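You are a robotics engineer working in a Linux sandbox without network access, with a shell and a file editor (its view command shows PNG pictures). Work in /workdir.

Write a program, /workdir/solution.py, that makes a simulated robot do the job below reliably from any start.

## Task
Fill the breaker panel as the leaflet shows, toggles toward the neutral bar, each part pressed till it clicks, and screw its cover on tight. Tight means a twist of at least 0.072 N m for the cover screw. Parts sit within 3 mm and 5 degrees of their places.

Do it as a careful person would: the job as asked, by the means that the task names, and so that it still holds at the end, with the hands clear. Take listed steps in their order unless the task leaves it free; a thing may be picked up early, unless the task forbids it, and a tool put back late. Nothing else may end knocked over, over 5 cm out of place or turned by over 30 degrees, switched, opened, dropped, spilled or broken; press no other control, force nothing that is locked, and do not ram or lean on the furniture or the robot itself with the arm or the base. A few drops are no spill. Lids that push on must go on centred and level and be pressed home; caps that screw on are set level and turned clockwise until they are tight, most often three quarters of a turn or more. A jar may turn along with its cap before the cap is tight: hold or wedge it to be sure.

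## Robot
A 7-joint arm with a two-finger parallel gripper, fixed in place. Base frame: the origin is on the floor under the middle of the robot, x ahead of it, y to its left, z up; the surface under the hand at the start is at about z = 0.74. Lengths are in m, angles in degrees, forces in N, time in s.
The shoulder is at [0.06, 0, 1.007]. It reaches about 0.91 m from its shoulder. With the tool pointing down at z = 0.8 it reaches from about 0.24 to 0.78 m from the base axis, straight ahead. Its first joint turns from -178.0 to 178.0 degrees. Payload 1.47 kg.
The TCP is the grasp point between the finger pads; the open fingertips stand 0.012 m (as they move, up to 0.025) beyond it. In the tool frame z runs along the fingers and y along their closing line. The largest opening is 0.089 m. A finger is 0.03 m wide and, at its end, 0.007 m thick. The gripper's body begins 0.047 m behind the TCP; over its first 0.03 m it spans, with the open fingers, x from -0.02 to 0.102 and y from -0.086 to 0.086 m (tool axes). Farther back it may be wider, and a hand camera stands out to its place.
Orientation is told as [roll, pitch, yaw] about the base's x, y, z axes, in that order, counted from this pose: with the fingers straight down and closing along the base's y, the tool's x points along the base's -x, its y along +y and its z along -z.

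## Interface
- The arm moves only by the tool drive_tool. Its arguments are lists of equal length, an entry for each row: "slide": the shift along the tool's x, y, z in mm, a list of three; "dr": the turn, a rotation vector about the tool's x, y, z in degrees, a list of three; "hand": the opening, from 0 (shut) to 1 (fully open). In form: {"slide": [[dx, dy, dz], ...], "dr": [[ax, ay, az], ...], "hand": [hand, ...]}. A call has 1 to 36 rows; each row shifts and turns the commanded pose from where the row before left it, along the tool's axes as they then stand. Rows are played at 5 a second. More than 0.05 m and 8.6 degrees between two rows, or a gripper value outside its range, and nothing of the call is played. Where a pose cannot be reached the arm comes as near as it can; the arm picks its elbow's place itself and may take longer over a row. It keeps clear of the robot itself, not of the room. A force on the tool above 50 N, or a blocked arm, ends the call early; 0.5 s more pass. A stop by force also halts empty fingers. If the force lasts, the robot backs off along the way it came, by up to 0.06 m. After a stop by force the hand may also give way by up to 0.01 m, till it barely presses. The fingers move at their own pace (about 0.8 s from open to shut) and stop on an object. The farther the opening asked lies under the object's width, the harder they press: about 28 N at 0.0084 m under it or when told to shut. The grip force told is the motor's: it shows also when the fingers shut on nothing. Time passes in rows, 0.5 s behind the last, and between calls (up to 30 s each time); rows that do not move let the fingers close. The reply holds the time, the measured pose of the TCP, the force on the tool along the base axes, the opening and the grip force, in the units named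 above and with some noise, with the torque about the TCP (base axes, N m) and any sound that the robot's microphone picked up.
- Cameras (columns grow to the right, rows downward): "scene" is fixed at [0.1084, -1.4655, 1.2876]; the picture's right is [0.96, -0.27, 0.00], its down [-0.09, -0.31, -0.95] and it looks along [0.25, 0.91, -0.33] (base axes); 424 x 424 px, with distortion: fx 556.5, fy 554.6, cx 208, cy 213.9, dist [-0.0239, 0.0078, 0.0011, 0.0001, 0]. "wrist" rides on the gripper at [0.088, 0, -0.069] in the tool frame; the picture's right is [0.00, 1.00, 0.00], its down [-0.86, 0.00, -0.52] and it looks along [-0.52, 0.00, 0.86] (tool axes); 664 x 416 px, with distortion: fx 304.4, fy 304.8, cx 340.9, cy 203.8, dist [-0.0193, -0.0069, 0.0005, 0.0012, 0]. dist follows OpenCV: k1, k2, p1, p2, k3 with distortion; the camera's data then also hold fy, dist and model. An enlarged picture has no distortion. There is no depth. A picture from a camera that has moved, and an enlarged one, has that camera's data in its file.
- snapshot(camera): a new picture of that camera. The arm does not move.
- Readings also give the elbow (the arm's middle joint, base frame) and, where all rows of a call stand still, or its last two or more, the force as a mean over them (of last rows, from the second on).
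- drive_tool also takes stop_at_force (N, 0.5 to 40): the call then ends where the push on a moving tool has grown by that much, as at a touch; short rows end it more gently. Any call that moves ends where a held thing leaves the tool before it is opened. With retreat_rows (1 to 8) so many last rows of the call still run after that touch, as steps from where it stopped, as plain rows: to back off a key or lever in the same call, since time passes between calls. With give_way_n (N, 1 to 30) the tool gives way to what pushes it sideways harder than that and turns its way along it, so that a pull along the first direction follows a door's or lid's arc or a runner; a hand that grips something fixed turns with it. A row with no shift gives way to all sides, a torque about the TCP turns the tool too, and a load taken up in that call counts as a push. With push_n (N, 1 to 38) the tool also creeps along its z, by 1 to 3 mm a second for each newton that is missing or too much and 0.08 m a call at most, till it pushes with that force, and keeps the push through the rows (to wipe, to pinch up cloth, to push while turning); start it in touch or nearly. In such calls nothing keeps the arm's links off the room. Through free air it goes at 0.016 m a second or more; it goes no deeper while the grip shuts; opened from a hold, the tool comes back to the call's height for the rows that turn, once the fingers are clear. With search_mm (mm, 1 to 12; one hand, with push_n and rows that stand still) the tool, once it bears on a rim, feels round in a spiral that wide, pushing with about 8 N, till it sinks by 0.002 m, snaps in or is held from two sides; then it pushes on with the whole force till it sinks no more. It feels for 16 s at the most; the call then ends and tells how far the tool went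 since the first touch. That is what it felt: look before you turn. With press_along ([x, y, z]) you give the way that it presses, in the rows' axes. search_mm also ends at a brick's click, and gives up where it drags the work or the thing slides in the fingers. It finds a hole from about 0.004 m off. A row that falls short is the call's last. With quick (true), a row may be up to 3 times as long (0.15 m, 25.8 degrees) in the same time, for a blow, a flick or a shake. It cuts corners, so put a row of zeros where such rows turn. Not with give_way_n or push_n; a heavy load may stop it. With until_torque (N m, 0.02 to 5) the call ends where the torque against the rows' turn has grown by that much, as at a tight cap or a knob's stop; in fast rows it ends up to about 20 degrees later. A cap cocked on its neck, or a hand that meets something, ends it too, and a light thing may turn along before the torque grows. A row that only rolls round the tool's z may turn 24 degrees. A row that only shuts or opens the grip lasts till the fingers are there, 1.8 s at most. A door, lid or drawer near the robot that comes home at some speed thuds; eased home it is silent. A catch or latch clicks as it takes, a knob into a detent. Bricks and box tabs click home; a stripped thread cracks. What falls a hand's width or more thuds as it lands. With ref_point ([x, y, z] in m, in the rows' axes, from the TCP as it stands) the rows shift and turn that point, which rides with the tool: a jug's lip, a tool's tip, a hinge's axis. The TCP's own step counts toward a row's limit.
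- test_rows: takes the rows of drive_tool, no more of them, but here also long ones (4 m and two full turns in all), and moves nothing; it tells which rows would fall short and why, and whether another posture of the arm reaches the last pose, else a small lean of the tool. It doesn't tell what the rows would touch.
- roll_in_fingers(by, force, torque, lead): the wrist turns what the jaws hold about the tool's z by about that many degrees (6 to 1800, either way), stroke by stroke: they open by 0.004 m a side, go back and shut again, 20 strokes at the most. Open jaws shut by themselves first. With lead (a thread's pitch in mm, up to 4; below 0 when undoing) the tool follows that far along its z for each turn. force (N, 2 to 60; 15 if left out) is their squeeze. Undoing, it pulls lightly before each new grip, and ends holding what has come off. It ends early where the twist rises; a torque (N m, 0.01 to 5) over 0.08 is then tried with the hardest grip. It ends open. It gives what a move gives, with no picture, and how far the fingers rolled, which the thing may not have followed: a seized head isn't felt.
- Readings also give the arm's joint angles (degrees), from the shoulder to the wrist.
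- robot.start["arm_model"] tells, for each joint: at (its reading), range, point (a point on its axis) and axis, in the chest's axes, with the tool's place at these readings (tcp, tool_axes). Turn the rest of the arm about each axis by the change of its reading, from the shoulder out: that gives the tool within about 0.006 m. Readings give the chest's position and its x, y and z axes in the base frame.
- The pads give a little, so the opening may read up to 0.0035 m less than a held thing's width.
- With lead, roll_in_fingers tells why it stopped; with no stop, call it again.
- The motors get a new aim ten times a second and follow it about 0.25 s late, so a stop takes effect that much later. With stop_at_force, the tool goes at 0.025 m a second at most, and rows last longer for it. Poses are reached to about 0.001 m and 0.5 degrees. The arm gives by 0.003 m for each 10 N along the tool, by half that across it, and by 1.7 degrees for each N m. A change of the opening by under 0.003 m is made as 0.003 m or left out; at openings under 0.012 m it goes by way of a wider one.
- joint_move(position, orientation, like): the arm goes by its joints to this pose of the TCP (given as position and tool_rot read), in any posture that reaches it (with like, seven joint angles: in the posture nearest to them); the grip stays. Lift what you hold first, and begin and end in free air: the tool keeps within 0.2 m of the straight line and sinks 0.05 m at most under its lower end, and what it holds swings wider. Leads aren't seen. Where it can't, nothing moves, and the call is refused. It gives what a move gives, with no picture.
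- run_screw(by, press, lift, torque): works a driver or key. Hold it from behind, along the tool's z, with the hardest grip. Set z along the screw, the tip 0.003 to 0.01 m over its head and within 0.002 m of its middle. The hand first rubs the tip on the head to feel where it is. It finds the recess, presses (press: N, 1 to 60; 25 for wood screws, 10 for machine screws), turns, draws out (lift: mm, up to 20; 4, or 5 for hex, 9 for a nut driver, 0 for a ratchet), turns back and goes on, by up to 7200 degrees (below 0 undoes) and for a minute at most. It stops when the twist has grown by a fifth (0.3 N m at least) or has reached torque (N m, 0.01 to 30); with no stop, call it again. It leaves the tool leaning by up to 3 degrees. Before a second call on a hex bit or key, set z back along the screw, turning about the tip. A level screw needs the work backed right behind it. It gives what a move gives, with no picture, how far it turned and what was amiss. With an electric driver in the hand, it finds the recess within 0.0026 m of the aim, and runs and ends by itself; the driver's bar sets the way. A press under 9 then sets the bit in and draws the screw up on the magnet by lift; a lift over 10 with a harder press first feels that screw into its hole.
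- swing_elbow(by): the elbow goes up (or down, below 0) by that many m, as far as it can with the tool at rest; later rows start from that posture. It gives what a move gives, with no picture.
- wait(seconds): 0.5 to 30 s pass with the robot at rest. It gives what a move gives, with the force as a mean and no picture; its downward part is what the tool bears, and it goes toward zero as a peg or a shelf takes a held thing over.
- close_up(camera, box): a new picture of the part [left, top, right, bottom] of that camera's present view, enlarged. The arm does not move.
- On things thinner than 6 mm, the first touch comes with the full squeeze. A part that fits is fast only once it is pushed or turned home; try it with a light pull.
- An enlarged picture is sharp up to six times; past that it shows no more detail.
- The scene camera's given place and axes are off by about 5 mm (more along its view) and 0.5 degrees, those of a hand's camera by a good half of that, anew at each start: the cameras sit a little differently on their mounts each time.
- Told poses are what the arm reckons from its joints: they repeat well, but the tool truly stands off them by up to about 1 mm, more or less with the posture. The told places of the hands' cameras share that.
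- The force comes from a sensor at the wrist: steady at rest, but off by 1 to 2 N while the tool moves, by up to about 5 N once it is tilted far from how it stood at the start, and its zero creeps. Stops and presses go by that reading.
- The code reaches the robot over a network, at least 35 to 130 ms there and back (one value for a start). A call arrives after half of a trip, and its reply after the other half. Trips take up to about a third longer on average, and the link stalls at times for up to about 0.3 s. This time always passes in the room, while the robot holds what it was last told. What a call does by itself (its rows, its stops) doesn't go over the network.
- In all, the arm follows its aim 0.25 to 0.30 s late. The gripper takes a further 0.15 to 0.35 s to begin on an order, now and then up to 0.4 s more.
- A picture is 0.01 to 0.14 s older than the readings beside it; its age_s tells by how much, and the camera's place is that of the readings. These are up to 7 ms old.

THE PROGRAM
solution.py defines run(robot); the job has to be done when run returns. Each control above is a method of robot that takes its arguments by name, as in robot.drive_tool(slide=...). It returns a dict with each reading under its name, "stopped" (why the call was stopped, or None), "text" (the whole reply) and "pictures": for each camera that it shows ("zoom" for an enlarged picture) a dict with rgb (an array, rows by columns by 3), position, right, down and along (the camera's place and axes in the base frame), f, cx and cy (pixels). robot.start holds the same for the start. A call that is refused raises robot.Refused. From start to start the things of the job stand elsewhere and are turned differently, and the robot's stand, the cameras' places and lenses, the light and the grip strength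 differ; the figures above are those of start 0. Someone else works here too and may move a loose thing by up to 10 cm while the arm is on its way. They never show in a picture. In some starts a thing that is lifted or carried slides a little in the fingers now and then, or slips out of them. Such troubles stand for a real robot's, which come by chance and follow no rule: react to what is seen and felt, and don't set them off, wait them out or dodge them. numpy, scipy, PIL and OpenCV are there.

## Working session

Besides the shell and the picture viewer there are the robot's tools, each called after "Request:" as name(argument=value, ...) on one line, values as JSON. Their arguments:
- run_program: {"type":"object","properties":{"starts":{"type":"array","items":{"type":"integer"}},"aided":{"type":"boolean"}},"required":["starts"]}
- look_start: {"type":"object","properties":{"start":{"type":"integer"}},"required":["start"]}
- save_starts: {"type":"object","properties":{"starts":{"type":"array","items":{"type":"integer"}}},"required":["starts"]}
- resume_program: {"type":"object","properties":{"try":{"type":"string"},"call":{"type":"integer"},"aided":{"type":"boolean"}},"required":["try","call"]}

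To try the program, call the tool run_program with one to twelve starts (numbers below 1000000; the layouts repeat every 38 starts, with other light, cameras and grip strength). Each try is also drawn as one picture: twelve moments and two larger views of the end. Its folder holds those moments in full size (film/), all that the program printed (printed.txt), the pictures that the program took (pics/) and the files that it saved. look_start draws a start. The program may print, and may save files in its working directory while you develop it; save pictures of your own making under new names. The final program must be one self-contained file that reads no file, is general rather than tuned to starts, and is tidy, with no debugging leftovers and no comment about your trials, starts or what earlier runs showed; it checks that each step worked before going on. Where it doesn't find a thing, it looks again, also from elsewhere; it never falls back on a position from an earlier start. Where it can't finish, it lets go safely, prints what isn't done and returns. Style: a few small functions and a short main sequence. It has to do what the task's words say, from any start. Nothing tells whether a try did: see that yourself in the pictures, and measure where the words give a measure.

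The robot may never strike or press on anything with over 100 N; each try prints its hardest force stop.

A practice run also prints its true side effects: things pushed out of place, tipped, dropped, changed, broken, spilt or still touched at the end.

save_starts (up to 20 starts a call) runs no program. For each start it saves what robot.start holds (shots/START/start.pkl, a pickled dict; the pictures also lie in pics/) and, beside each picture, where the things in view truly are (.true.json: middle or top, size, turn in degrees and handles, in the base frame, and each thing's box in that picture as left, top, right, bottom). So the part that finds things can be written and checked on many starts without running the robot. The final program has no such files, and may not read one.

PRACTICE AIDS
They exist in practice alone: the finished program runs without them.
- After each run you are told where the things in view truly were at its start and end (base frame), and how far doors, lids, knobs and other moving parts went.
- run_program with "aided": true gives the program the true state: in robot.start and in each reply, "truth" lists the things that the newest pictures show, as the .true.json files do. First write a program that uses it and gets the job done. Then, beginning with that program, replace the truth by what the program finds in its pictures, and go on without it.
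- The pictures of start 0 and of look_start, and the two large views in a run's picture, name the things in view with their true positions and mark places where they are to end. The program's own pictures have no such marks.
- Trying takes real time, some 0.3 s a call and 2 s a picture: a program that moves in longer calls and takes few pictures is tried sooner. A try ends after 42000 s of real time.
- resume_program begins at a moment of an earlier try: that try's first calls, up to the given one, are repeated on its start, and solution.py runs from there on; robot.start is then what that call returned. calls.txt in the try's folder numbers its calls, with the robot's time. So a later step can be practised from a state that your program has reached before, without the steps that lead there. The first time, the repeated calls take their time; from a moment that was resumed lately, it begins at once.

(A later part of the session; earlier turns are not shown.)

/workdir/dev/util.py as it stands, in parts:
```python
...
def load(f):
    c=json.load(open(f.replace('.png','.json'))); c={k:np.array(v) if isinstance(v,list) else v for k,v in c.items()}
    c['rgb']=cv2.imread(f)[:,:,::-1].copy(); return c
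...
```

Request:
run_program(starts=[296,297,298,299,300,301,302,303,304,305])

```text
start 296: the program ran to its end; ended at 1731 s after 815 calls; force stops 0; side effects: none; picture: runs/070_start296/film.png
truly, at the start (base frame, m): panel cover middle [0.49, 0.317, 0.75], turned 87.0 degrees; fifteen amp breaker middle [0.315, -0.296, 0.752], turned 148.0 degrees; twenty amp breaker middle [0.372, -0.184, 0.752], turned -172.0 degrees; thirty amp breaker middle [0.473, -0.184, 0.752], turned 167.0 degrees; blank filler middle [0.375, -0.454, 0.752], turned -102.0 degrees; twenty amp breaker middle [0.297, 0.006, 0.752], turned -124.0 degrees; fifteen amp breaker middle [0.282, -0.117, 0.752], turned -173.0 degrees; twenty amp breaker middle [0.621, -0.076, 0.752], turned -12.0 degrees; neutral bar middle [0.626, 0.126, 0.746], turned 28.0 degrees; cover screw middle [0.399, -0.291, 0.743], turned -136.0 degrees; cover screw middle [0.334, -0.388, 0.743], turned -19.0 degrees; breaker panel leaflet middle [0.795, 0.056, 0.873], turned -88.0 degrees; cross screwdriver middle [0.627, -0.271, 0.755], turned -84.0 degrees
truly, at the end (base frame, m): panel cover middle [0.46, 0.02, 0.802], turned -90.0 degrees; fifteen amp breaker middle [0.485, -0.031, 0.782], turned -90.0 degrees; twenty amp breaker middle [0.485, -0.005, 0.782], turned -90.0 degrees; thirty amp breaker middle [0.485, 0.045, 0.782], turned -90.0 degrees; blank filler middle [0.485, 0.02, 0.777], turned 90.0 degrees; twenty amp breaker middle [0.485, 0.071, 0.782], turned -90.0 degrees; fifteen amp breaker middle [0.485, 0.096, 0.782], turned -90.0 degrees; twenty amp breaker middle [0.485, -0.056, 0.782], turned -90.0 degrees; cover screw middle [0.485, 0.129, 0.79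], turned 100.0 degrees; cover screw middle [0.485, -0.089, 0.79], turned -119.0 degrees; cross screwdriver middle [0.627, -0.271, 0.755], turned -84.0 degrees; breaker panel leaflet middle [0.795, 0.056, 0.873], turned -88.0 degrees
The panel is filled and closed.

start 297: the program ran to its end; ended at 2038 s after 972 calls; force stops 0; side effects: none; picture: runs/070_start297/film.png
truly, at the start (base frame, m): panel cover middle [0.591, 0.298, 0.75], turned -6.0 degrees; fifteen amp breaker middle [0.512, -0.403, 0.752], turned 106.0 degrees; twenty amp breaker middle [0.513, -0.265, 0.752], turned -33.0 degrees; thirty amp breaker middle [0.394, -0.299, 0.752], turned -166.0 degrees; blank filler middle [0.584, -0.572, 0.752], turned 141.0 degrees; twenty amp breaker middle [0.647, -0.207, 0.752], turned 10.0 degrees; fifteen amp breaker middle [0.379, -0.575, 0.752], turned -1.0 degrees; twenty amp breaker middle [0.339, -0.097, 0.752], turned -37.0 degrees; neutral bar middle [0.543, 0.119, 0.746], turned 126.0 degrees; cover screw middle [0.425, -0.453, 0.744], turned 5.0 degrees; cover screw middle [0.724, -0.383, 0.743], turned 106.0 degrees; cross screwdriver middle [0.61, -0.37, 0.755], turned -90.0 degrees
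truly, at the end (base frame, m): panel cover middle [0.51, -0.08, 0.802], turned -90.0 degrees; fifteen amp breaker middle [0.535, -0.004, 0.782], turned -90.0 degrees; twenty amp breaker middle [0.535, -0.105, 0.782], turned -90.0 degrees; thirty amp breaker middle [0.535, -0.055, 0.782], turned -90.0 degrees; blank filler middle [0.535, -0.08, 0.777], turned -90.0 degrees; twenty amp breaker middle [0.535, -0.156, 0.782], turned -90.0 degrees; fifteen amp breaker middle [0.535, -0.131, 0.782], turned -90.0 degrees; twenty amp breaker middle [0.535, -0.029, 0.782], turned -90.0 degrees; cover screw middle [0.535, -0.189, 0.79], turned -117.0 degrees; cover screw middle [0.535, 0.029, 0.79], turned 125.0 degrees; cross screwdriver middle [0.61, -0.37, 0.755], turned -90.0 degrees; breaker panel leaflet middle [0.808, -0.101, 0.873], turned -89.0 degrees
Trouble: the blue part has slipped out.
Trouble: the red part has slipped out.
The panel is filled and closed.

start 298: the program ran to its end; ended at 1938 s after 961 calls; force stops 0; side effects: none; picture: runs/070_start298/film.png
truly, at the start (base frame, m): panel cover middle [0.144, 0.527, 0.75], turned -38.0 degrees; fifteen amp breaker middle [0.54, 0.27, 0.776], turned 180.0 degrees; twenty amp breaker middle [0.483, 0.012, 0.752], turned 14.0 degrees; thirty amp breaker middle [0.331, 0.2, 0.752], turned 103.0 degrees; blank filler middle [0.61, 0.411, 0.752], turned -19.0 degrees; twenty amp breaker middle [0.856, 0.118, 0.752], turned 79.0 degrees; fifteen amp breaker middle [0.61, -0.051, 0.752], turned 141.0 degrees; twenty amp breaker middle [0.585, 0.164, 0.752], turned -80.0 degrees; neutral bar middle [0.336, 0.667, 0.746], turned 162.0 degrees; cover screw middle [0.594, 0.317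, 0.744], turned -175.0 degrees; cover screw middle [0.438, 0.186, 0.743], turned -158.0 degrees
truly, at the end (base frame, m): panel cover middle [0.418, 0.375, 0.802], turned -45.0 degrees; fifteen amp breaker middle [0.381, 0.446, 0.782], turned -45.0 degrees; twenty amp breaker middle [0.399, 0.428, 0.782], turned -45.0 degrees; thirty amp breaker middle [0.417, 0.41, 0.782], turned -45.0 degrees; blank filler middle [0.435, 0.392, 0.777], turned -45.0 degrees; twenty amp breaker middle [0.489, 0.338, 0.782], turned -45.0 degrees; fifteen amp breaker middle [0.471, 0.356, 0.782], turned -45.0 degrees; twenty amp breaker middle [0.453, 0.374, 0.782], turned -45.0 degrees; cover screw middle [0.358, 0.469, 0.79], turned 132.0 degrees; cover screw middle [0.512, 0.315, 0.79], turned -41.0 degrees; cross screwdriver middle [0.698, 0.212, 0.755], turned -56.0 degrees; breaker panel leaflet middle [0.698, 0.565, 0.873], turned -47.0 degrees
Trouble: the bar part could not be gripped where it lay.
The panel is filled and closed.

start 299: the program ran to its end; ended at 2141 s after 1074 calls; force stops 0; side effects: none; picture: runs/070_start299/film.png
truly, at the start (base frame, m): panel cover middle [0.203, 0.608, 0.75], turned -35.0 degrees; fifteen amp breaker middle [0.768, -0.016, 0.752], turned -20.0 degrees; twenty amp breaker middle [0.523, 0.018, 0.752], turned 130.0 degrees; thirty amp breaker middle [0.313, 0.239, 0.752], turned -165.0 degrees; blank filler middle [0.513, 0.152, 0.752], turned -48.0 degrees; twenty amp breaker middle [0.628, -0.088, 0.752], turned 131.0 degrees; fifteen amp breaker middle [0.622, 0.191, 0.752], turned -15.0 degrees; twenty amp breaker middle [0.396, 0.175, 0.776], turned 51.0 degrees; neutral bar middle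 [0.415, 0.532, 0.746], turned 14.0 degrees; cover screw middle [0.445, 0.046, 0.743], turned -158.0 degrees; cover screw middle [0.646, 0.044, 0.743], turned -139.0 degrees; cross screwdriver middle [0.705, 0.248, 0.755], turned -54.0 degrees
truly, at the end (base frame, m): panel cover middle [0.454, 0.339, 0.802], turned -45.0 degrees; fifteen amp breaker middle [0.506, 0.321, 0.782], turned -45.0 degrees; twenty amp breaker middle [0.488, 0.339, 0.782], turned -45.0 degrees; thirty amp breaker middle [0.452, 0.375, 0.782], turned -45.0 degrees; blank filler middle [0.47, 0.357, 0.777], turned -45.0 degrees; twenty amp breaker middle [0.524, 0.303, 0.782], turned -45.0 degrees; fifteen amp breaker middle [0.416, 0.411, 0.782], turned -45.0 degrees; twenty amp breaker middle [0.434, 0.393, 0.782], turned -45.0 degrees; cover screw middle [0.547, 0.28, 0.79], turned -95.0 degrees; cover screw middle [0.393, 0.434, 0.79], turned 110.0 degrees; cross screwdriver middle [0.705, 0.248, 0.755], turned -54.0 degrees; breaker panel leaflet middle [0.674, 0.558, 0.873], turned -36.0 degrees
Trouble: the bar part has slipped out.
Trouble: the bar part has slipped out.
Trouble: the blue part has slipped out.
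Trouble: the white part has slipped out.
Trouble: the red part has slipped out.
Trouble: the screw part has slipped out.
Trouble: the screw part has slipped out.
The panel is filled and closed.

start 300: the program ran to its end; ended at 2108 s after 1043 calls; force stops 0; side effects: none; picture: runs/070_start300/film.png
truly, at the start (base frame, m): panel cover middle [0.193, 0.595, 0.75], turned -43.0 degrees; fifteen amp breaker middle [0.577, 0.187, 0.752], turned 103.0 degrees; twenty amp breaker middle [0.458, 0.123, 0.752], turned -95.0 degrees; thirty amp breaker middle [0.564, 0.021, 0.752], turned 28.0 degrees; blank filler middle [0.646, 0.371, 0.752], turned 6.0 degrees; twenty amp breaker middle [0.665, -0.081, 0.752], turned -163.0 degrees; fifteen amp breaker middle [0.316, 0.223, 0.752], turned -61.0 degrees; twenty amp breaker middle [0.853, 0.141, 0.752], turned 124.0 degrees; neutral bar middle [0.469, 0.547, 0.746], turned 86.0 degrees; cover screw middle [0.574, 0.291, 0.743], turned -67.0 degrees; cover screw middle [0.738, 0.051, 0.743], turned -114.0 degrees; cross screwdriver middle [0.687, 0.225, 0.755], turned -41.0 degrees; breaker panel leaflet middle [0.71, 0.532, 0.873], turned -45.0 degrees
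truly, at the end (base frame, m): panel cover middle [0.418, 0.375, 0.802], turned -45.0 degrees; fifteen amp breaker middle [0.471, 0.357, 0.782], turned -45.0 degrees; twenty amp breaker middle [0.399, 0.428, 0.782], turned -45.0 degrees; thirty amp breaker middle [0.417, 0.41, 0.782], turned -45.0 degrees; blank filler middle [0.435, 0.392, 0.777], turned -45.0 degrees; twenty amp breaker middle [0.453, 0.374, 0.782], turned -45.0 degrees; fifteen amp breaker middle [0.381, 0.446, 0.782], turned -45.0 degrees; twenty amp breaker middle [0.489, 0.339, 0.782], turned -45.0 degrees; cover screw middle [0.358, 0.47, 0.79], turned 157.0 degrees; cover screw middle [0.512, 0.315, 0.79], turned -72.0 degrees; cross screwdriver middle [0.687, 0.225, 0.755], turned -41.0 degrees; breaker panel leaflet middle [0.71, 0.532, 0.873], turned -45.0 degrees
Trouble: something is in the way to the bar part.
Trouble: the blue part has slipped out.
Trouble: the green part has slipped out.
Trouble: the red part has slipped out.
The panel is filled and closed.

start 301: the program ran to its end; ended at 1802 s after 854 calls; force stops 0; side effects: none; picture: runs/070_start301/film.png
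truly, at the start (base frame, m): panel cover middle [0.461, 0.411, 0.75], turned 114.0 degrees; fifteen amp breaker middle [0.464, -0.291, 0.752], turned -114.0 degrees; twenty amp breaker middle [0.315, -0.225, 0.752], turned 163.0 degrees; thirty amp breaker middle [0.544, -0.494, 0.752], turned 69.0 degrees; blank filler middle [0.675, -0.096, 0.752], turned -104.0 degrees; twenty amp breaker middle [0.411, -0.173, 0.752], turned 125.0 degrees; fifteen amp breaker middle [0.401, -0.464, 0.752], turned -168.0 degrees; twenty amp breaker middle [0.337, -0.052, 0.752], turned -114.0 degrees; neutral bar middle [0.676, 0.056, 0.746], turned -134.0 degrees; cover screw middle [0.46, -0.053, 0.747], turned -176.0 degrees; cover screw middle [0.576, -0.341, 0.744], turned -126.0 degrees; breaker panel leaflet middle [0.844, -0.043, 0.873], turned -93.0 degrees; cross screwdriver middle [0.656, -0.301, 0.755], turned -107.0 degrees
truly, at the end (base frame, m): panel cover middle [0.51, 0.019, 0.802], turned -90.0 degrees; fifteen amp breaker middle [0.535, 0.096, 0.782], turned -90.0 degrees; twenty amp breaker middle [0.535, -0.005, 0.782], turned -90.0 degrees; thirty amp breaker middle [0.535, 0.045, 0.782], turned -90.0 degrees; blank filler middle [0.535, 0.02, 0.777], turned -90.0 degrees; twenty amp breaker middle [0.535, -0.056, 0.782], turned -90.0 degrees; fifteen amp breaker middle [0.535, -0.031, 0.782], turned -90.0 degrees; twenty amp breaker middle [0.535, 0.071, 0.782], turned -90.0 degrees; cover screw middle [0.535, -0.089, 0.79], turned -119.0 degrees; cover screw middle [0.535, 0.129, 0.79], turned 80.0 degrees; cross screwdriver middle [0.656, -0.301, 0.755], turned -107.0 degrees; breaker panel leaflet middle [0.844, -0.043, 0.873], turned -93.0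 degrees
The panel is filled and closed.

start 302: the program ran to its end; ended at 1802 s after 900 calls; force stops 0; side effects: none; picture: runs/070_start302/film.png
truly, at the start (base frame, m): panel cover middle [0.166, 0.529, 0.75], turned -121.0 degrees; fifteen amp breaker middle [0.663, 0.149, 0.752], turned -140.0 degrees; twenty amp breaker middle [0.607, 0.363, 0.776], turned 34.0 degrees; thirty amp breaker middle [0.625, -0.09, 0.752], turned -125.0 degrees; blank filler middle [0.482, 0.079, 0.752], turned 17.0 degrees; twenty amp breaker middle [0.645, 0.03, 0.752], turned 57.0 degrees; fifteen amp breaker middle [0.399, 0.182, 0.776], turned 69.0 degrees; twenty amp breaker middle [0.284, 0.295, 0.752], turned -159.0 degrees; neutral bar middle [0.4, 0.606, 0.746], turned 148.0 degrees; cover screw middle [0.674, 0.356, 0.743], turned -79.0 degrees; cover screw middle [0.788, -0.084, 0.744], turned -17.0 degrees
truly, at the end (base frame, m): panel cover middle [0.488, 0.304, 0.802], turned -45.0 degrees; fifteen amp breaker middle [0.542, 0.286, 0.782], turned -45.0 degrees; twenty amp breaker middle [0.47, 0.358, 0.782], turned -45.0 degrees; thirty amp breaker middle [0.488, 0.34, 0.782], turned -45.0 degrees; blank filler middle [0.506, 0.322, 0.777], turned 135.0 degrees; twenty amp breaker middle [0.56, 0.268, 0.782], turned -45.0 degrees; fifteen amp breaker middle [0.452, 0.376, 0.782], turned -45.0 degrees; twenty amp breaker middle [0.524, 0.304, 0.782], turned -45.0 degrees; cover screw middle [0.583, 0.245, 0.79], turned -3.0 degrees; cover screw middle [0.429, 0.399, 0.79], turned 128.0 degrees; cross screwdriver middle [0.817, 0.172, 0.755], turned -26.0 degrees; breaker panel leaflet middle [0.669, 0.567, 0.873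], turned -48.0 degrees
Trouble: the red part has slipped out.
Trouble: the blue part has slipped out.
Trouble: the screw part has slipped out.
The panel is filled and closed.

start 303: the program ran to its end; ended at 2059 s after 961 calls; force stops 0; side effects: none; picture: runs/070_start303/film.png
truly, at the start (base frame, m): panel cover middle [0.437, 0.205, 0.75], turned -15.0 degrees; fifteen amp breaker middle [0.386, -0.268, 0.752], turned 57.0 degrees; twenty amp breaker middle [0.349, -0.174, 0.752], turned -21.0 degrees; thirty amp breaker middle [0.41, -0.398, 0.752], turned 99.0 degrees; blank filler middle [0.516, -0.35, 0.752], turned 144.0 degrees; twenty amp breaker middle [0.388, -0.508, 0.752], turned 60.0 degrees; fifteen amp breaker middle [0.301, -0.286, 0.752], turned 30.0 degrees; twenty amp breaker middle [0.639, -0.12, 0.752], turned 37.0 degrees; neutral bar middle [0.672, 0.149, 0.746], turned -59.0 degrees; cover screw middle [0.314, -0.364, 0.743], turned -169.0 degrees; cover screw middle [0.702, -0.251, 0.744], turned -25.0 degrees
truly, at the end (base frame, m): panel cover middle [0.511, -0.081, 0.802], turned -90.0 degrees; fifteen amp breaker middle [0.535, -0.131, 0.782], turned -90.0 degrees; twenty amp breaker middle [0.535, -0.029, 0.782], turned -90.0 degrees; thirty amp breaker middle [0.535, -0.055, 0.782], turned -90.0 degrees; blank filler middle [0.535, -0.08, 0.777], turned -90.0 degrees; twenty amp breaker middle [0.535, -0.105, 0.782], turned -90.0 degrees; fifteen amp breaker middle [0.535, -0.004, 0.782], turned -90.0 degrees; twenty amp breaker middle [0.535, -0.156, 0.782], turned -90.0 degrees; cover screw middle [0.535, -0.189, 0.79], turned -109.0 degrees; cover screw middle [0.535, 0.029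, 0.79], turned 100.0 degrees; cross screwdriver middle [0.649, -0.388, 0.755], turned -78.0 degrees; breaker panel leaflet middle [0.833, -0.143, 0.873], turned -89.0 degrees
Trouble: the red part has slipped out.
Trouble: the red part has slipped out.
The panel is filled and closed.

start 304: the program ran to its end; ended at 1905 s after 887 calls; force stops 0; side effects: none; picture: runs/070_start304/film.png
truly, at the start (base frame, m): panel cover middle [0.521, 0.219, 0.75], turned 71.0 degrees; fifteen amp breaker middle [0.463, -0.371, 0.752], turned 20.0 degrees; twenty amp breaker middle [0.658, -0.102, 0.752], turned -25.0 degrees; thirty amp breaker middle [0.609, -0.637, 0.752], turned -41.0 degrees; blank filler middle [0.411, -0.581, 0.752], turned -123.0 degrees; twenty amp breaker middle [0.337, -0.219, 0.752], turned 91.0 degrees; fifteen amp breaker middle [0.364, -0.097, 0.752], turned 52.0 degrees; twenty amp breaker middle [0.664, -0.237, 0.752], turned -109.0 degrees; neutral bar middle [0.702, 0.13, 0.746], turned -94.0 degrees; cover screw middle [0.569, -0.298, 0.743], turned -3.0 degrees; cover screw middle [0.344, -0.341, 0.743], turned 116.0 degrees; cross screwdriver middle [0.642, -0.418, 0.755], turned -108.0 degrees
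truly, at the end (base frame, m): panel cover middle [0.51, -0.129, 0.802], turned -90.0 degrees; fifteen amp breaker middle [0.535, -0.181, 0.782], turned -90.0 degrees; twenty amp breaker middle [0.535, -0.155, 0.782], turned -90.0 degrees; thirty amp breaker middle [0.535, -0.105, 0.782], turned -90.0 degrees; blank filler middle [0.535, -0.13, 0.777], turned 90.0 degrees; twenty amp breaker middle [0.535, -0.079, 0.782], turned -90.0 degrees; fifteen amp breaker middle [0.535, -0.054, 0.782], turned -90.0 degrees; twenty amp breaker middle [0.535, -0.206, 0.782], turned -90.0 degrees; cover screw middle [0.535, -0.239, 0.79], turned -108.0 degrees; cover screw middle [0.535, -0.021, 0.79], turned 97.0 degrees; cross screwdriver middle [0.642, -0.418, 0.755], turned -108.0 degrees; breaker panel leaflet middle [0.842, -0.043, 0.873], turned -88.0 degrees
Trouble: the bar part did not come down as it should.
The panel is filled and closed.

start 305: the program ran to its end; ended at 1877 s after 921 calls; force stops 1, the hardest at 50 N; side effects: none; picture: runs/070_start305/film.png
truly, at the start (base frame, m): panel cover middle [0.2, 0.489, 0.75], turned -12.0 degrees; fifteen amp breaker middle [0.86, 0.024, 0.752], turned -24.0 degrees; twenty amp breaker middle [0.673, 0.122, 0.752], turned 129.0 degrees; thirty amp breaker middle [0.554, 0.055, 0.752], turned 17.0 degrees; blank filler middle [0.759, -0.076, 0.752], turned 90.0 degrees; twenty amp breaker middle [0.732, -0.13, 0.752], turned -110.0 degrees; fifteen amp breaker middle [0.422, 0.141, 0.752], turned 152.0 degrees; twenty amp breaker middle [0.742, 0.303, 0.752], turned 89.0 degrees; neutral bar middle [0.4, 0.666, 0.746], turned -92.0 degrees; cover screw middle [0.571, 0.145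, 0.744], turned -149.0 degrees; cover screw middle [0.677, 0.087, 0.744], turned 24.0 degrees; cross screwdriver middle [0.756, 0.166, 0.755], turned -44.0 degrees
truly, at the end (base frame, m): panel cover middle [0.488, 0.303, 0.802], turned -45.0 degrees; fifteen amp breaker middle [0.542, 0.286, 0.782], turned -45.0 degrees; twenty amp breaker middle [0.47, 0.358, 0.782], turned -45.0 degrees; thirty amp breaker middle [0.488, 0.34, 0.782], turned -45.0 degrees; blank filler middle [0.506, 0.322, 0.777], turned 135.0 degrees; twenty amp breaker middle [0.524, 0.304, 0.782], turned -45.0 degrees; fifteen amp breaker middle [0.452, 0.376, 0.782], turned -45.0 degrees; twenty amp breaker middle [0.56, 0.268, 0.782], turned -45.0 degrees; cover screw middle [0.429, 0.399, 0.79], turned 95.0 degrees; cover screw middle [0.583, 0.245, 0.79], turned -21.0 degrees; cross screwdriver middle [0.756, 0.166, 0.755], turned -44.0 degrees; breaker panel leaflet middle [0.737, 0.54, 0.873], turned -45.0 degrees
Trouble: no screw part is in sight.
The panel is filled and closed.
```

```bash
cd /workdir && ls runs/070_start305 runs/070_start305/film && head -5 runs/070_start305/calls.txt | cut -c1-300 && tail -12 runs/070_start305/calls.txt | cut -c1-300; grep -n "def tighten" -A60 solution.py
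```

```text
runs/070_start305:
calls.txt
film
film.png
pics
printed.txt
solution.py

runs/070_start305/film:
00_0s.png
01_53s.png
02_114s.png
03_191s.png
04_312s.png
05_435s.png
06_671s.png
07_874s.png
08_1077s.png
09_1329s.png
10_1554s.png
11_1877s.png
1 1.0 s drive_tool
2 1.0 s close_up
3 7.9 s joint_move
4 7.9 s close_up
5 11.4 s drive_tool
909 1854.8 s drive_tool
910 1856.0 s drive_tool
911 1857.2 s drive_tool
912 1858.6 s drive_tool
913 1865.6 s drive_tool
914 1866.8 s drive_tool
915 1868.0 s drive_tool
916 1868.8 s drive_tool
917 1869.7 s drive_tool
918 1873.0 s drive_tool
919 1875.2 s drive_tool
920 1876.5 s drive_tool
2015:def tighten(bench, y):
2016-    """Runs the screw at y down in long strokes that pass beside the breakers, and tightens it in short, slow ones."""
2017-    arm = bench.arm
2018-    if not has_screw(bench, y):
2019-        set_screw(bench, y)
2020-    centre, outward = straddle(bench, y)
2021-    for _ in range(45):
2022-        if (all(stroke(arm, centre, 11 * outward, 49, 8, until_torque=TIGHT) for _ in range(2))
2023-                and any(stroke(arm, centre, 3 * outward, 15, 2, until_torque=TIGHT) for _ in range(6))):
2024-            break
2025-    else:
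2026-        raise Trouble("the screw does not get tight")
2027-    # The wrist springs back at a stop, so the last strokes have none: they turn on till the fingers slip.
2028-    for _ in range(10):
2029-        stroke(arm, centre, 3 * outward, 15, 1)
2030-    height = head_height(arm, centre, outward)
2031-    arm.move(backed_off(arm.aim), 10)
2032-    if not 2.5 < height < 5.3:
2033-        raise Trouble("the screw's head does not lie on the cover")
2034-
2035-
2036-def begin(bench):
2037-    find_panel(bench)
2038-    survey(bench)
2039-
2040-
2041-def persist(bench, step, *arguments):
2042-    """Does a step; after each trouble it gets the hand clear, looks at the table anew and tries again."""
2043-    for attempt in range(ATTEMPTS):
2044-        bench.setbacks = attempt
2045-        try:
2046-            if attempt and bench.table:
2047-                recover(bench)
2048-                survey(bench)
2049-            step(bench, *arguments)
2050-            return True
2051-        except (Trouble, bench.robot.Refused) as trouble:
2052-            print(f"Trouble: {trouble}.")
2053-    return False
2054-
2055-
2056-def withdraw(bench):
2057-    """Sets down what is held and takes the hand up."""
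2058-    for _ in range(2):
2059-        with contextlib.suppress(Trouble, bench.robot.Refused):
2060-            recover(bench)
2061-            bench.arm.move(bench.arm.raised(bench.arm.aim, 150), 10, stop_at_force=10)
2062-            return
2063-
2064-
2065-STEPS = [("looking round", begin), ("clearing the box", clear_box), ("the neutral bar", fit_bar),
2066-         *[(f"part {n + 1} of the row", fit_breaker, LEAFLET_ORDER[n], y) for n, y in enumerate(SLOTS)],
2067-         ("pressing the row home", press_row), ("the cover", fit_cover),
2068-         ("setting the left screw", set_screw, POST), ("setting the right screw", set_screw, -POST),
2069-         ("tightening the left screw", tighten, POST), ("tightening the right screw", tighten, -POST)]
2070-
2071-
2072-def run(robot):
2073-    bench, left = Bench(robot), list(STEPS)
2074-    while left and persist(bench, *left[0][1:]):
2075-        left.pop(0)
```

View /workdir/runs/070_start305/film.png

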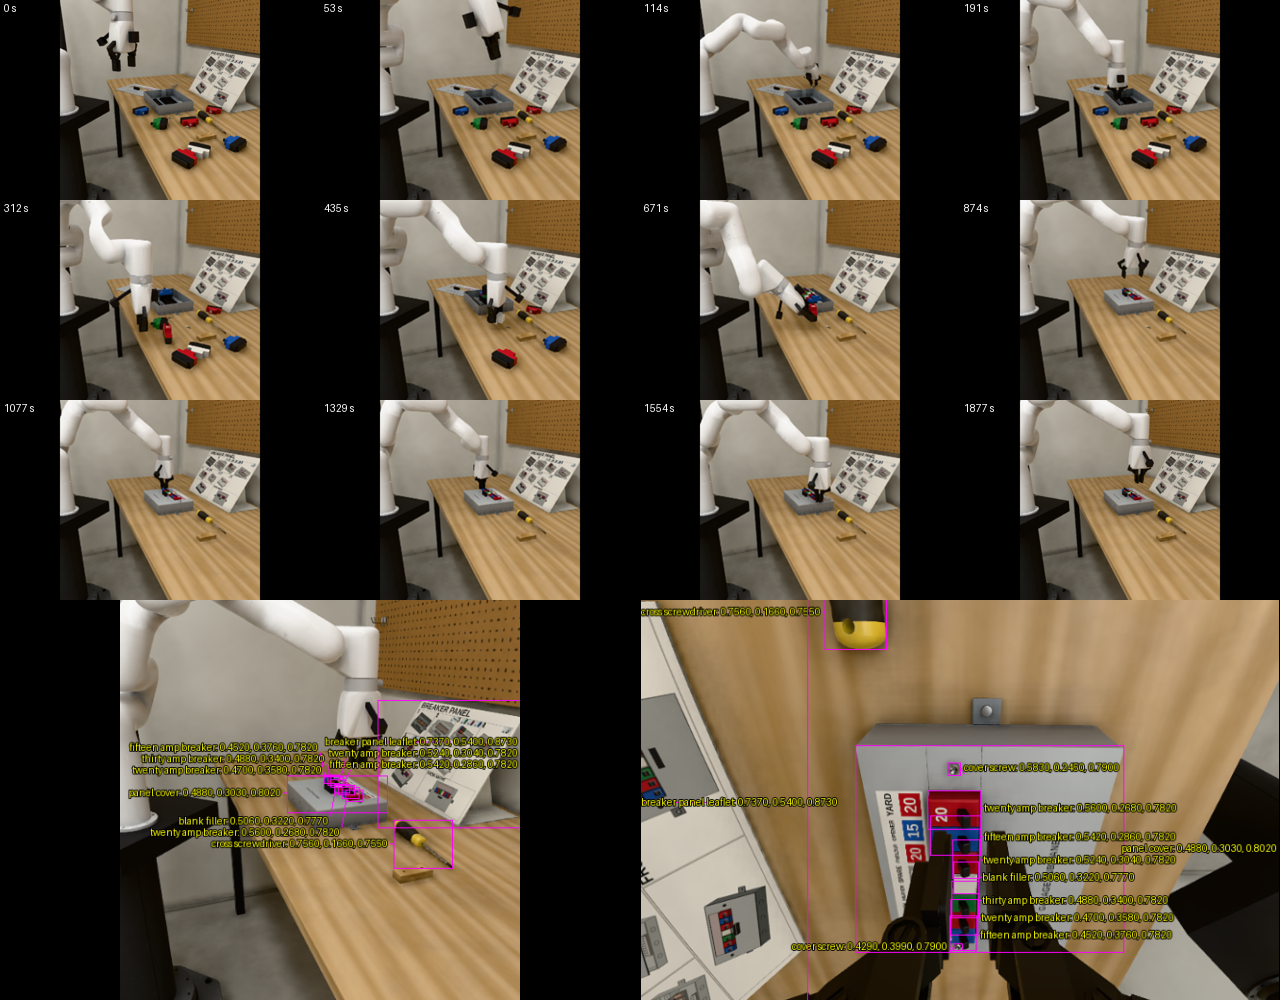

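```bash
cd /workdir && python - <<'E'
from PIL import Image, ImageDraw
W=Image.new('RGB',(3*640,3*400))
for i,s in enumerate(range(296,305)):
    im=Image.open(f'runs/070_start{s}/film.png').convert('RGB').crop((640,600,1280,1000))
    ImageDraw.Draw(im).text((4,385),str(s),fill=(0,255,255))
    W.paste(im,((i%3)*640,(i//3)*400))
W.save('/tmp/ends070.png')
E
for s in $(seq 296 305); do cmp -s runs/070_start$s/solution.py solution.py && echo "$s same file, slips: $(grep -c 'slipped out' runs/070_start$s/printed.txt)"; done
grep -n "LEAFLET_ORDER\|^TIGHT" solution.py; sed -n 1,30p solution.py; grep -n "#" solution.py | grep -i "start \|trial\|try \|run " | head
```

```text
296 same file, slips: 0
297 same file, slips: 2
298 same file, slips: 0
299 same file, slips: 7
300 same file, slips: 3
301 same file, slips: 0
302 same file, slips: 3
303 same file, slips: 2
304 same file, slips: 0
305 same file, slips: 0
214:LEAFLET_ORDER = ("blue", "red", "green", "white", "red", "blue", "red")
248:ROW = Shape([Solid(at(shift(0, y, SOCKET), solid.corners)) for colour, y in zip(LEAFLET_ORDER, SLOTS)
877:    labels = [cuboid((25, 46), (y - 13, y + 13), (3, 3.1)) for y, of in zip(SLOTS, LEAFLET_ORDER) if of == kind]
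1243:        self.wanted, self.surveys, self.ways_back, self.setbacks = ["cover", *LEAFLET_ORDER, "bar"], 0, None, 0
2066:         *[(f"part {n + 1} of the row", fit_breaker, LEAFLET_ORDER[n], y) for n, y in enumerate(SLOTS)],
"""Fills a breaker panel as its leaflet shows and screws the cover on.

Lengths are in millimetres, angles in degrees; a pose is a 4x4 matrix in the base frame.
"""
import collections
import contextlib
import functools
import itertools

import cv2
import numpy as np
from scipy import ndimage
from scipy.optimize import least_squares
from scipy.spatial import ConvexHull
from scipy.spatial.transform import Rotation

TABLE = 740.0
UP = np.array([0.0, 0.0, 1.0])


class Trouble(Exception):
    """A step did not work."""


# ---------------------------------------------------------------- geometry

def unit(v):
    return np.asarray(v, float) / np.linalg.norm(v)
```

View /tmp/ends070.png

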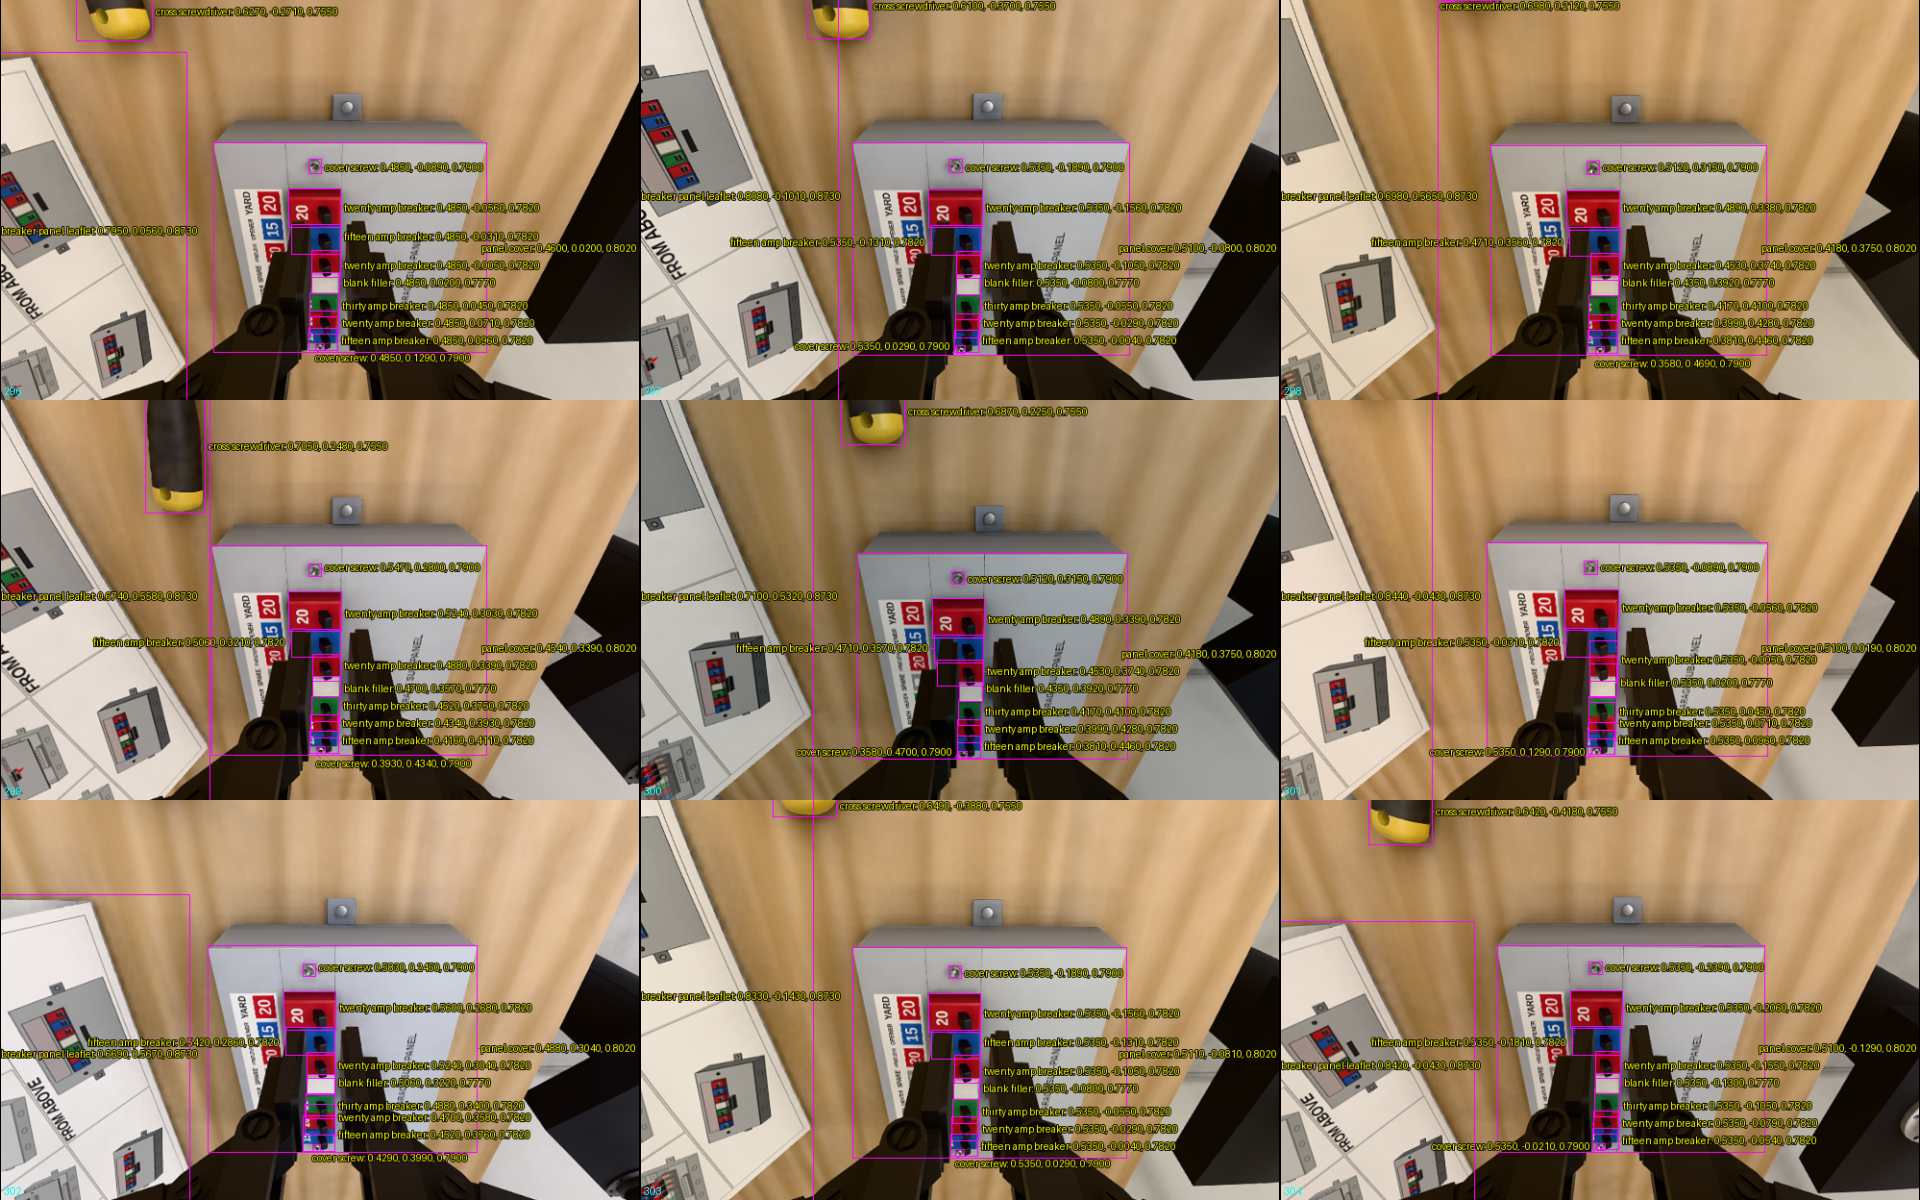

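```bash
cd /workdir && grep -n "TIGHT" solution.py | head -3; ls runs/070_start304/pics | wc -l; ls runs/070_start304/pics | head -6; cat runs/070_start304/pics/$(ls runs/070_start304/pics | grep json | head -1) | head -40; grep -n "def fit_cover" -A45 solution.py; grep -n "def fit_bar" -A30 solution.py
```

```text
1818:ATTEMPTS, TIGHT = 14, 0.072
2022:        if (all(stroke(arm, centre, 11 * outward, 49, 8, until_torque=TIGHT) for _ in range(2))
2023:                and any(stroke(arm, centre, 3 * outward, 15, 2, until_torque=TIGHT) for _ in range(6))):
264
000_scene.json
000_scene.png
000_wrist.json
000_wrist.png
002_zoom.json
002_zoom.png
{"position": [0.1191, -1.0879, 1.2852], "right": [0.9294, -0.3691, 0.0], "down": [-0.1692, -0.4259, -0.8888], "along": [0.3281, 0.826, -0.4583], "f": 428.4, "cx": 208.0, "cy": 213.9, "fy": 427.0, "dist": [-0.0239, 0.0078, 0.0011, 0.0001, 0], "model": "radial", "age_s": 0.058}1911:def fit_cover(bench):
1912-    """Lowers the cover over the breakers till it lies on the rim."""
1913-    arm, place = bench.arm, shift(z=RIM)
1914-    fetch(bench, "cover")
1915-    carry(bench, bench.panel.pose @ place)
1916-    arm.move(shift(z=22) @ line_up(bench, place, ROW), 4, stop_at_force=5)
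1917-    for _ in range(5):
1918-        seat = line_up(bench, place, ROW)
1919-        arm.drive([shift(z=20) @ seat] * 2)
1920-        arm.move(shift(z=-5) @ seat, 1.5, stop_at_force=8)
1921-        if arm.pose[2, 3] < seat[2, 3] + 5:
1922-            bench.wanted.remove("cover")
1923-            release(bench, bench.fixed, play=6).pose = bench.panel.pose @ place
1924-            return
1925-        arm.move(shift(z=22) @ seat, 4)
1926-    raise Trouble("the cover does not go over the breakers")
1927-
1928-
1929-def sink(arm, seat):
1930-    """Feels round for a hole with the load's tip; tells whether it went in."""
1931-    rings = [ring(radius, 0, n=n) for radius, n in ((0, 1), (0.9, 6), (1.7, 12))]
1932-    for offset in np.vstack(rings):
1933-        arm.drive([shift(*offset + 11 * UP) @ seat] * 2)
1934-        arm.move(shift(*offset - 2 * UP) @ seat, 1, stop_at_force=2.5)
1935-        if seat[2, 3] + 1.5 < arm.pose[2, 3] < seat[2, 3] + 5:
1936-            arm.move(shift(z=-3) @ arm.pose, 1, stop_at_force=4)
1937-        if arm.pose[2, 3] < seat[2, 3] + 3.5:
1938-            return True
1939-        arm.move(shift(*offset + 11 * UP) @ seat)
1940-    return False
1941-
1942-
1943-def has_screw(bench, y):
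1944-    """Whether a screw stands in the hole at y."""
1945-    pose = bench.panel.pose @ shift(0, y, LID + 5.5)
1946-    return all(shows_head(view, pose) for view in bench.look_twice(pose[:3, 3], 25, 150, 30))
1947-
1948-
1949-def set_screw(bench, y):
1950-    """Stands a screw in the hole at y."""
1951-    arm = bench.arm
1952-    if not bench.setbacks:
1953-        bench.before = panel_views(bench)
1954-    elif has_screw(bench, y):
1955-        return
1956-    fetch(bench, "screw")
1901:def fit_bar(bench):
1902-    fetch(bench, "bar")
1903-    press_home(bench, shift(TROUGH, 0, 28))
1904-
1905-
1906-def fit_breaker(bench, kind, y):
1907-    fetch(bench, kind)
1908-    press_home(bench, shift(0, y, SOCKET), aside=-3)
1909-
1910-
1911-def fit_cover(bench):
1912-    """Lowers the cover over the breakers till it lies on the rim."""
1913-    arm, place = bench.arm, shift(z=RIM)
1914-    fetch(bench, "cover")
1915-    carry(bench, bench.panel.pose @ place)
1916-    arm.move(shift(z=22) @ line_up(bench, place, ROW), 4, stop_at_force=5)
1917-    for _ in range(5):
1918-        seat = line_up(bench, place, ROW)
1919-        arm.drive([shift(z=20) @ seat] * 2)
1920-        arm.move(shift(z=-5) @ seat, 1.5, stop_at_force=8)
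1921-        if arm.pose[2, 3] < seat[2, 3] + 5:
1922-            bench.wanted.remove("cover")
1923-            release(bench, bench.fixed, play=6).pose = bench.panel.pose @ place
1924-            return
1925-        arm.move(shift(z=22) @ seat, 4)
1926-    raise Trouble("the cover does not go over the breakers")
1927-
1928-
1929-def sink(arm, seat):
1930-    """Feels round for a hole with the load's tip; tells whether it went in."""
1931-    rings = [ring(radius, 0, n=n) for radius, n in ((0, 1), (0.9, 6), (1.7, 12))]
```

```bash
cd /workdir && cat > /tmp/bars.py <<'E'
import glob, json, numpy as np, cv2
P={296:(.46,.02,-90),297:(.51,-.08,-90),298:(.418,.375,-45),299:(.454,.339,-45),300:(.418,.375,-45),301:(.51,.02,-90),302:(.488,.304,-45),303:(.51,-.08,-90),304:(.51,-.13,-90),305:(.488,.304,-45)}
tiles=[]
for s,(x,y,a) in P.items():
    a=np.radians(a); u=np.array([np.cos(a),np.sin(a),0]); v=np.array([-np.sin(a),np.cos(a),0])
    U,V=np.meshgrid(np.linspace(-.135,.135,450),np.linspace(.095,-.095,317))
    X=np.array([x,y,.772])+U[...,None]*u+V[...,None]*v
    best=None
    for f in sorted(glob.glob(f'runs/070_start{s}/pics/*_zoom.json'),key=lambda f:int(f.split('/')[-1].split('_')[0])):
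        c=json.load(open(f)); d=X-c['position']; z=d@c['along']
        if z.min()<.05: continue
        px=(d@c['right'])/z*c['f']+c['cx']; py=(d@c['down'])/z*c.get('fy',c['f'])+c['cy']
        im=cv2.imread(f[:-4]+'png'); h,w=im.shape[:2]
        ins=(px>0)&(px<w)&(py>0)&(py<h)
        if ins[170:280,90:360].mean()<.9 or ins.mean()<.6: continue
        r=cv2.remap(im,px.astype('f4'),py.astype('f4'),1)
        b,g,rr=[r[...,i].astype(float) for i in range(3)]
        green=((g>1.4*rr)&(g>1.2*b)&(g>40))[60:180].sum()
        k=r[190:270,90:360].mean(2)
        if green>300 and k.std()>28:
            n=int(f.split('/')[-1].split('_')[0])
            red=((rr>2.2*g)&(rr>70))[60:180].sum()
            if n<600 and (best is None or red*ins.mean()>best[0]): best=(red*ins.mean(),r,n)
    r=best[1].copy() if best else np.zeros((317,450,3),'u1')
    cv2.putText(r,f'{s} #{best[2] if best else None}',(4,16),0,.55,(255,255,0),2); tiles.append(r)
tiles+= [np.zeros_like(tiles[0])]*2
cv2.imwrite('/tmp/bars070.png',np.vstack([np.hstack(tiles[i:i+4]) for i in (0,4,8)]))
E
python /tmp/bars.py
```

```text
(no output)
```

View /tmp/bars070.png

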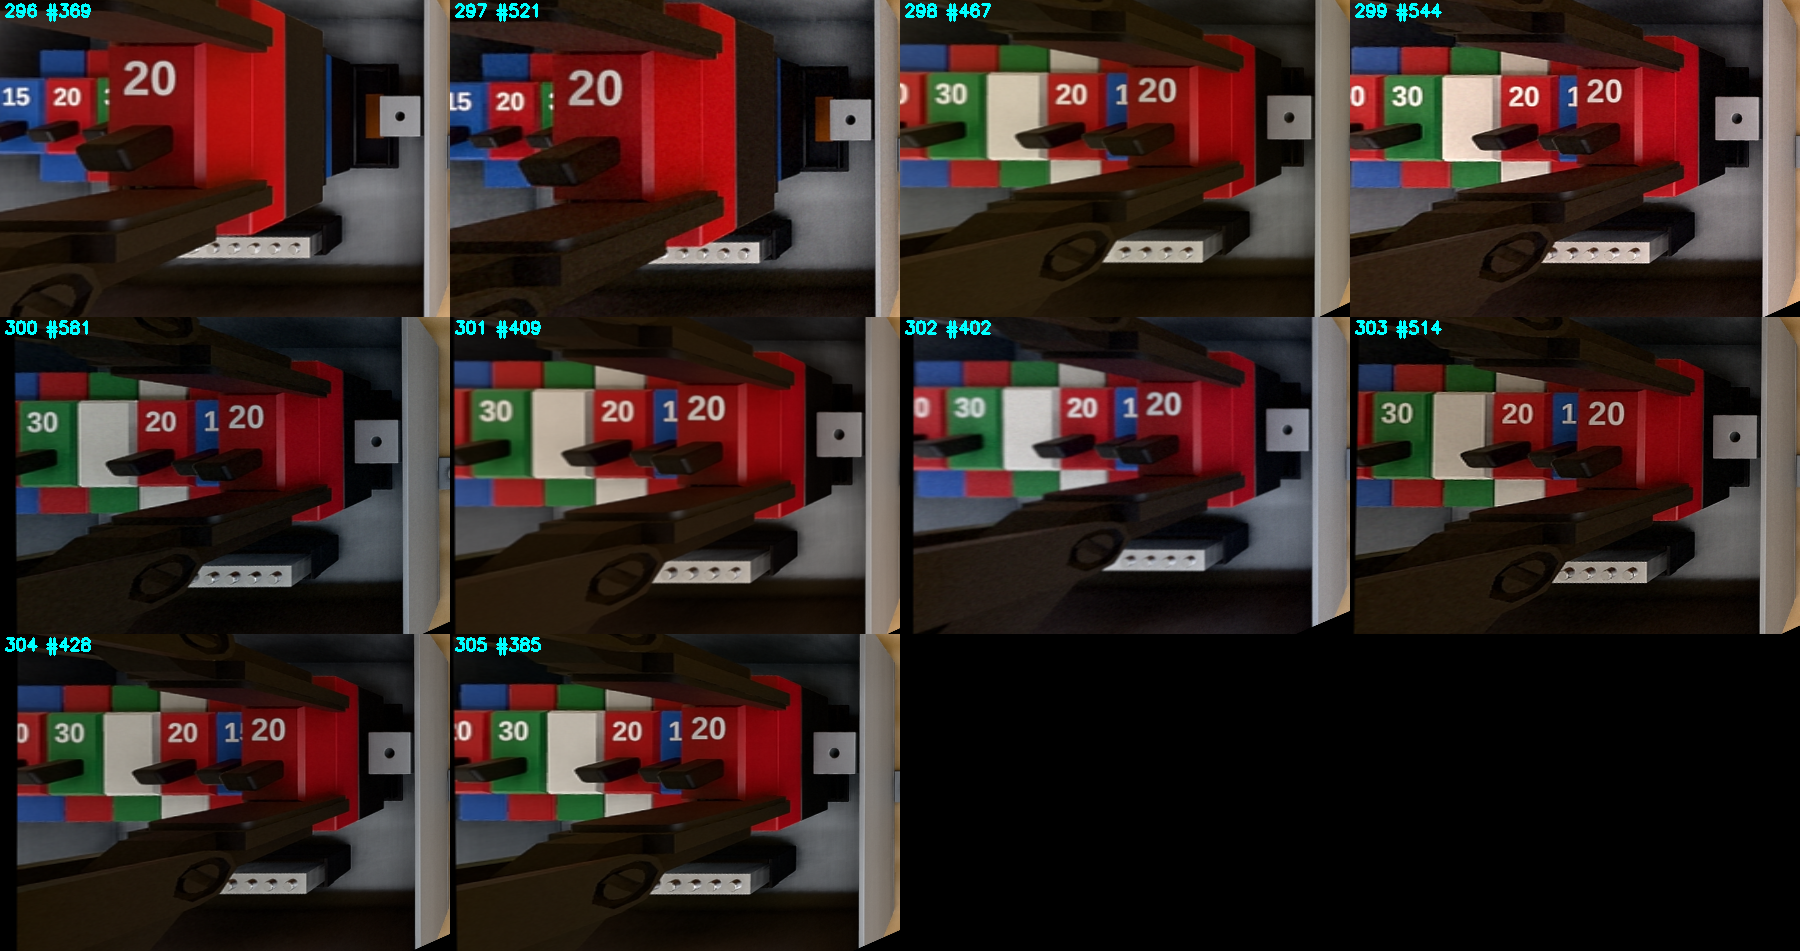

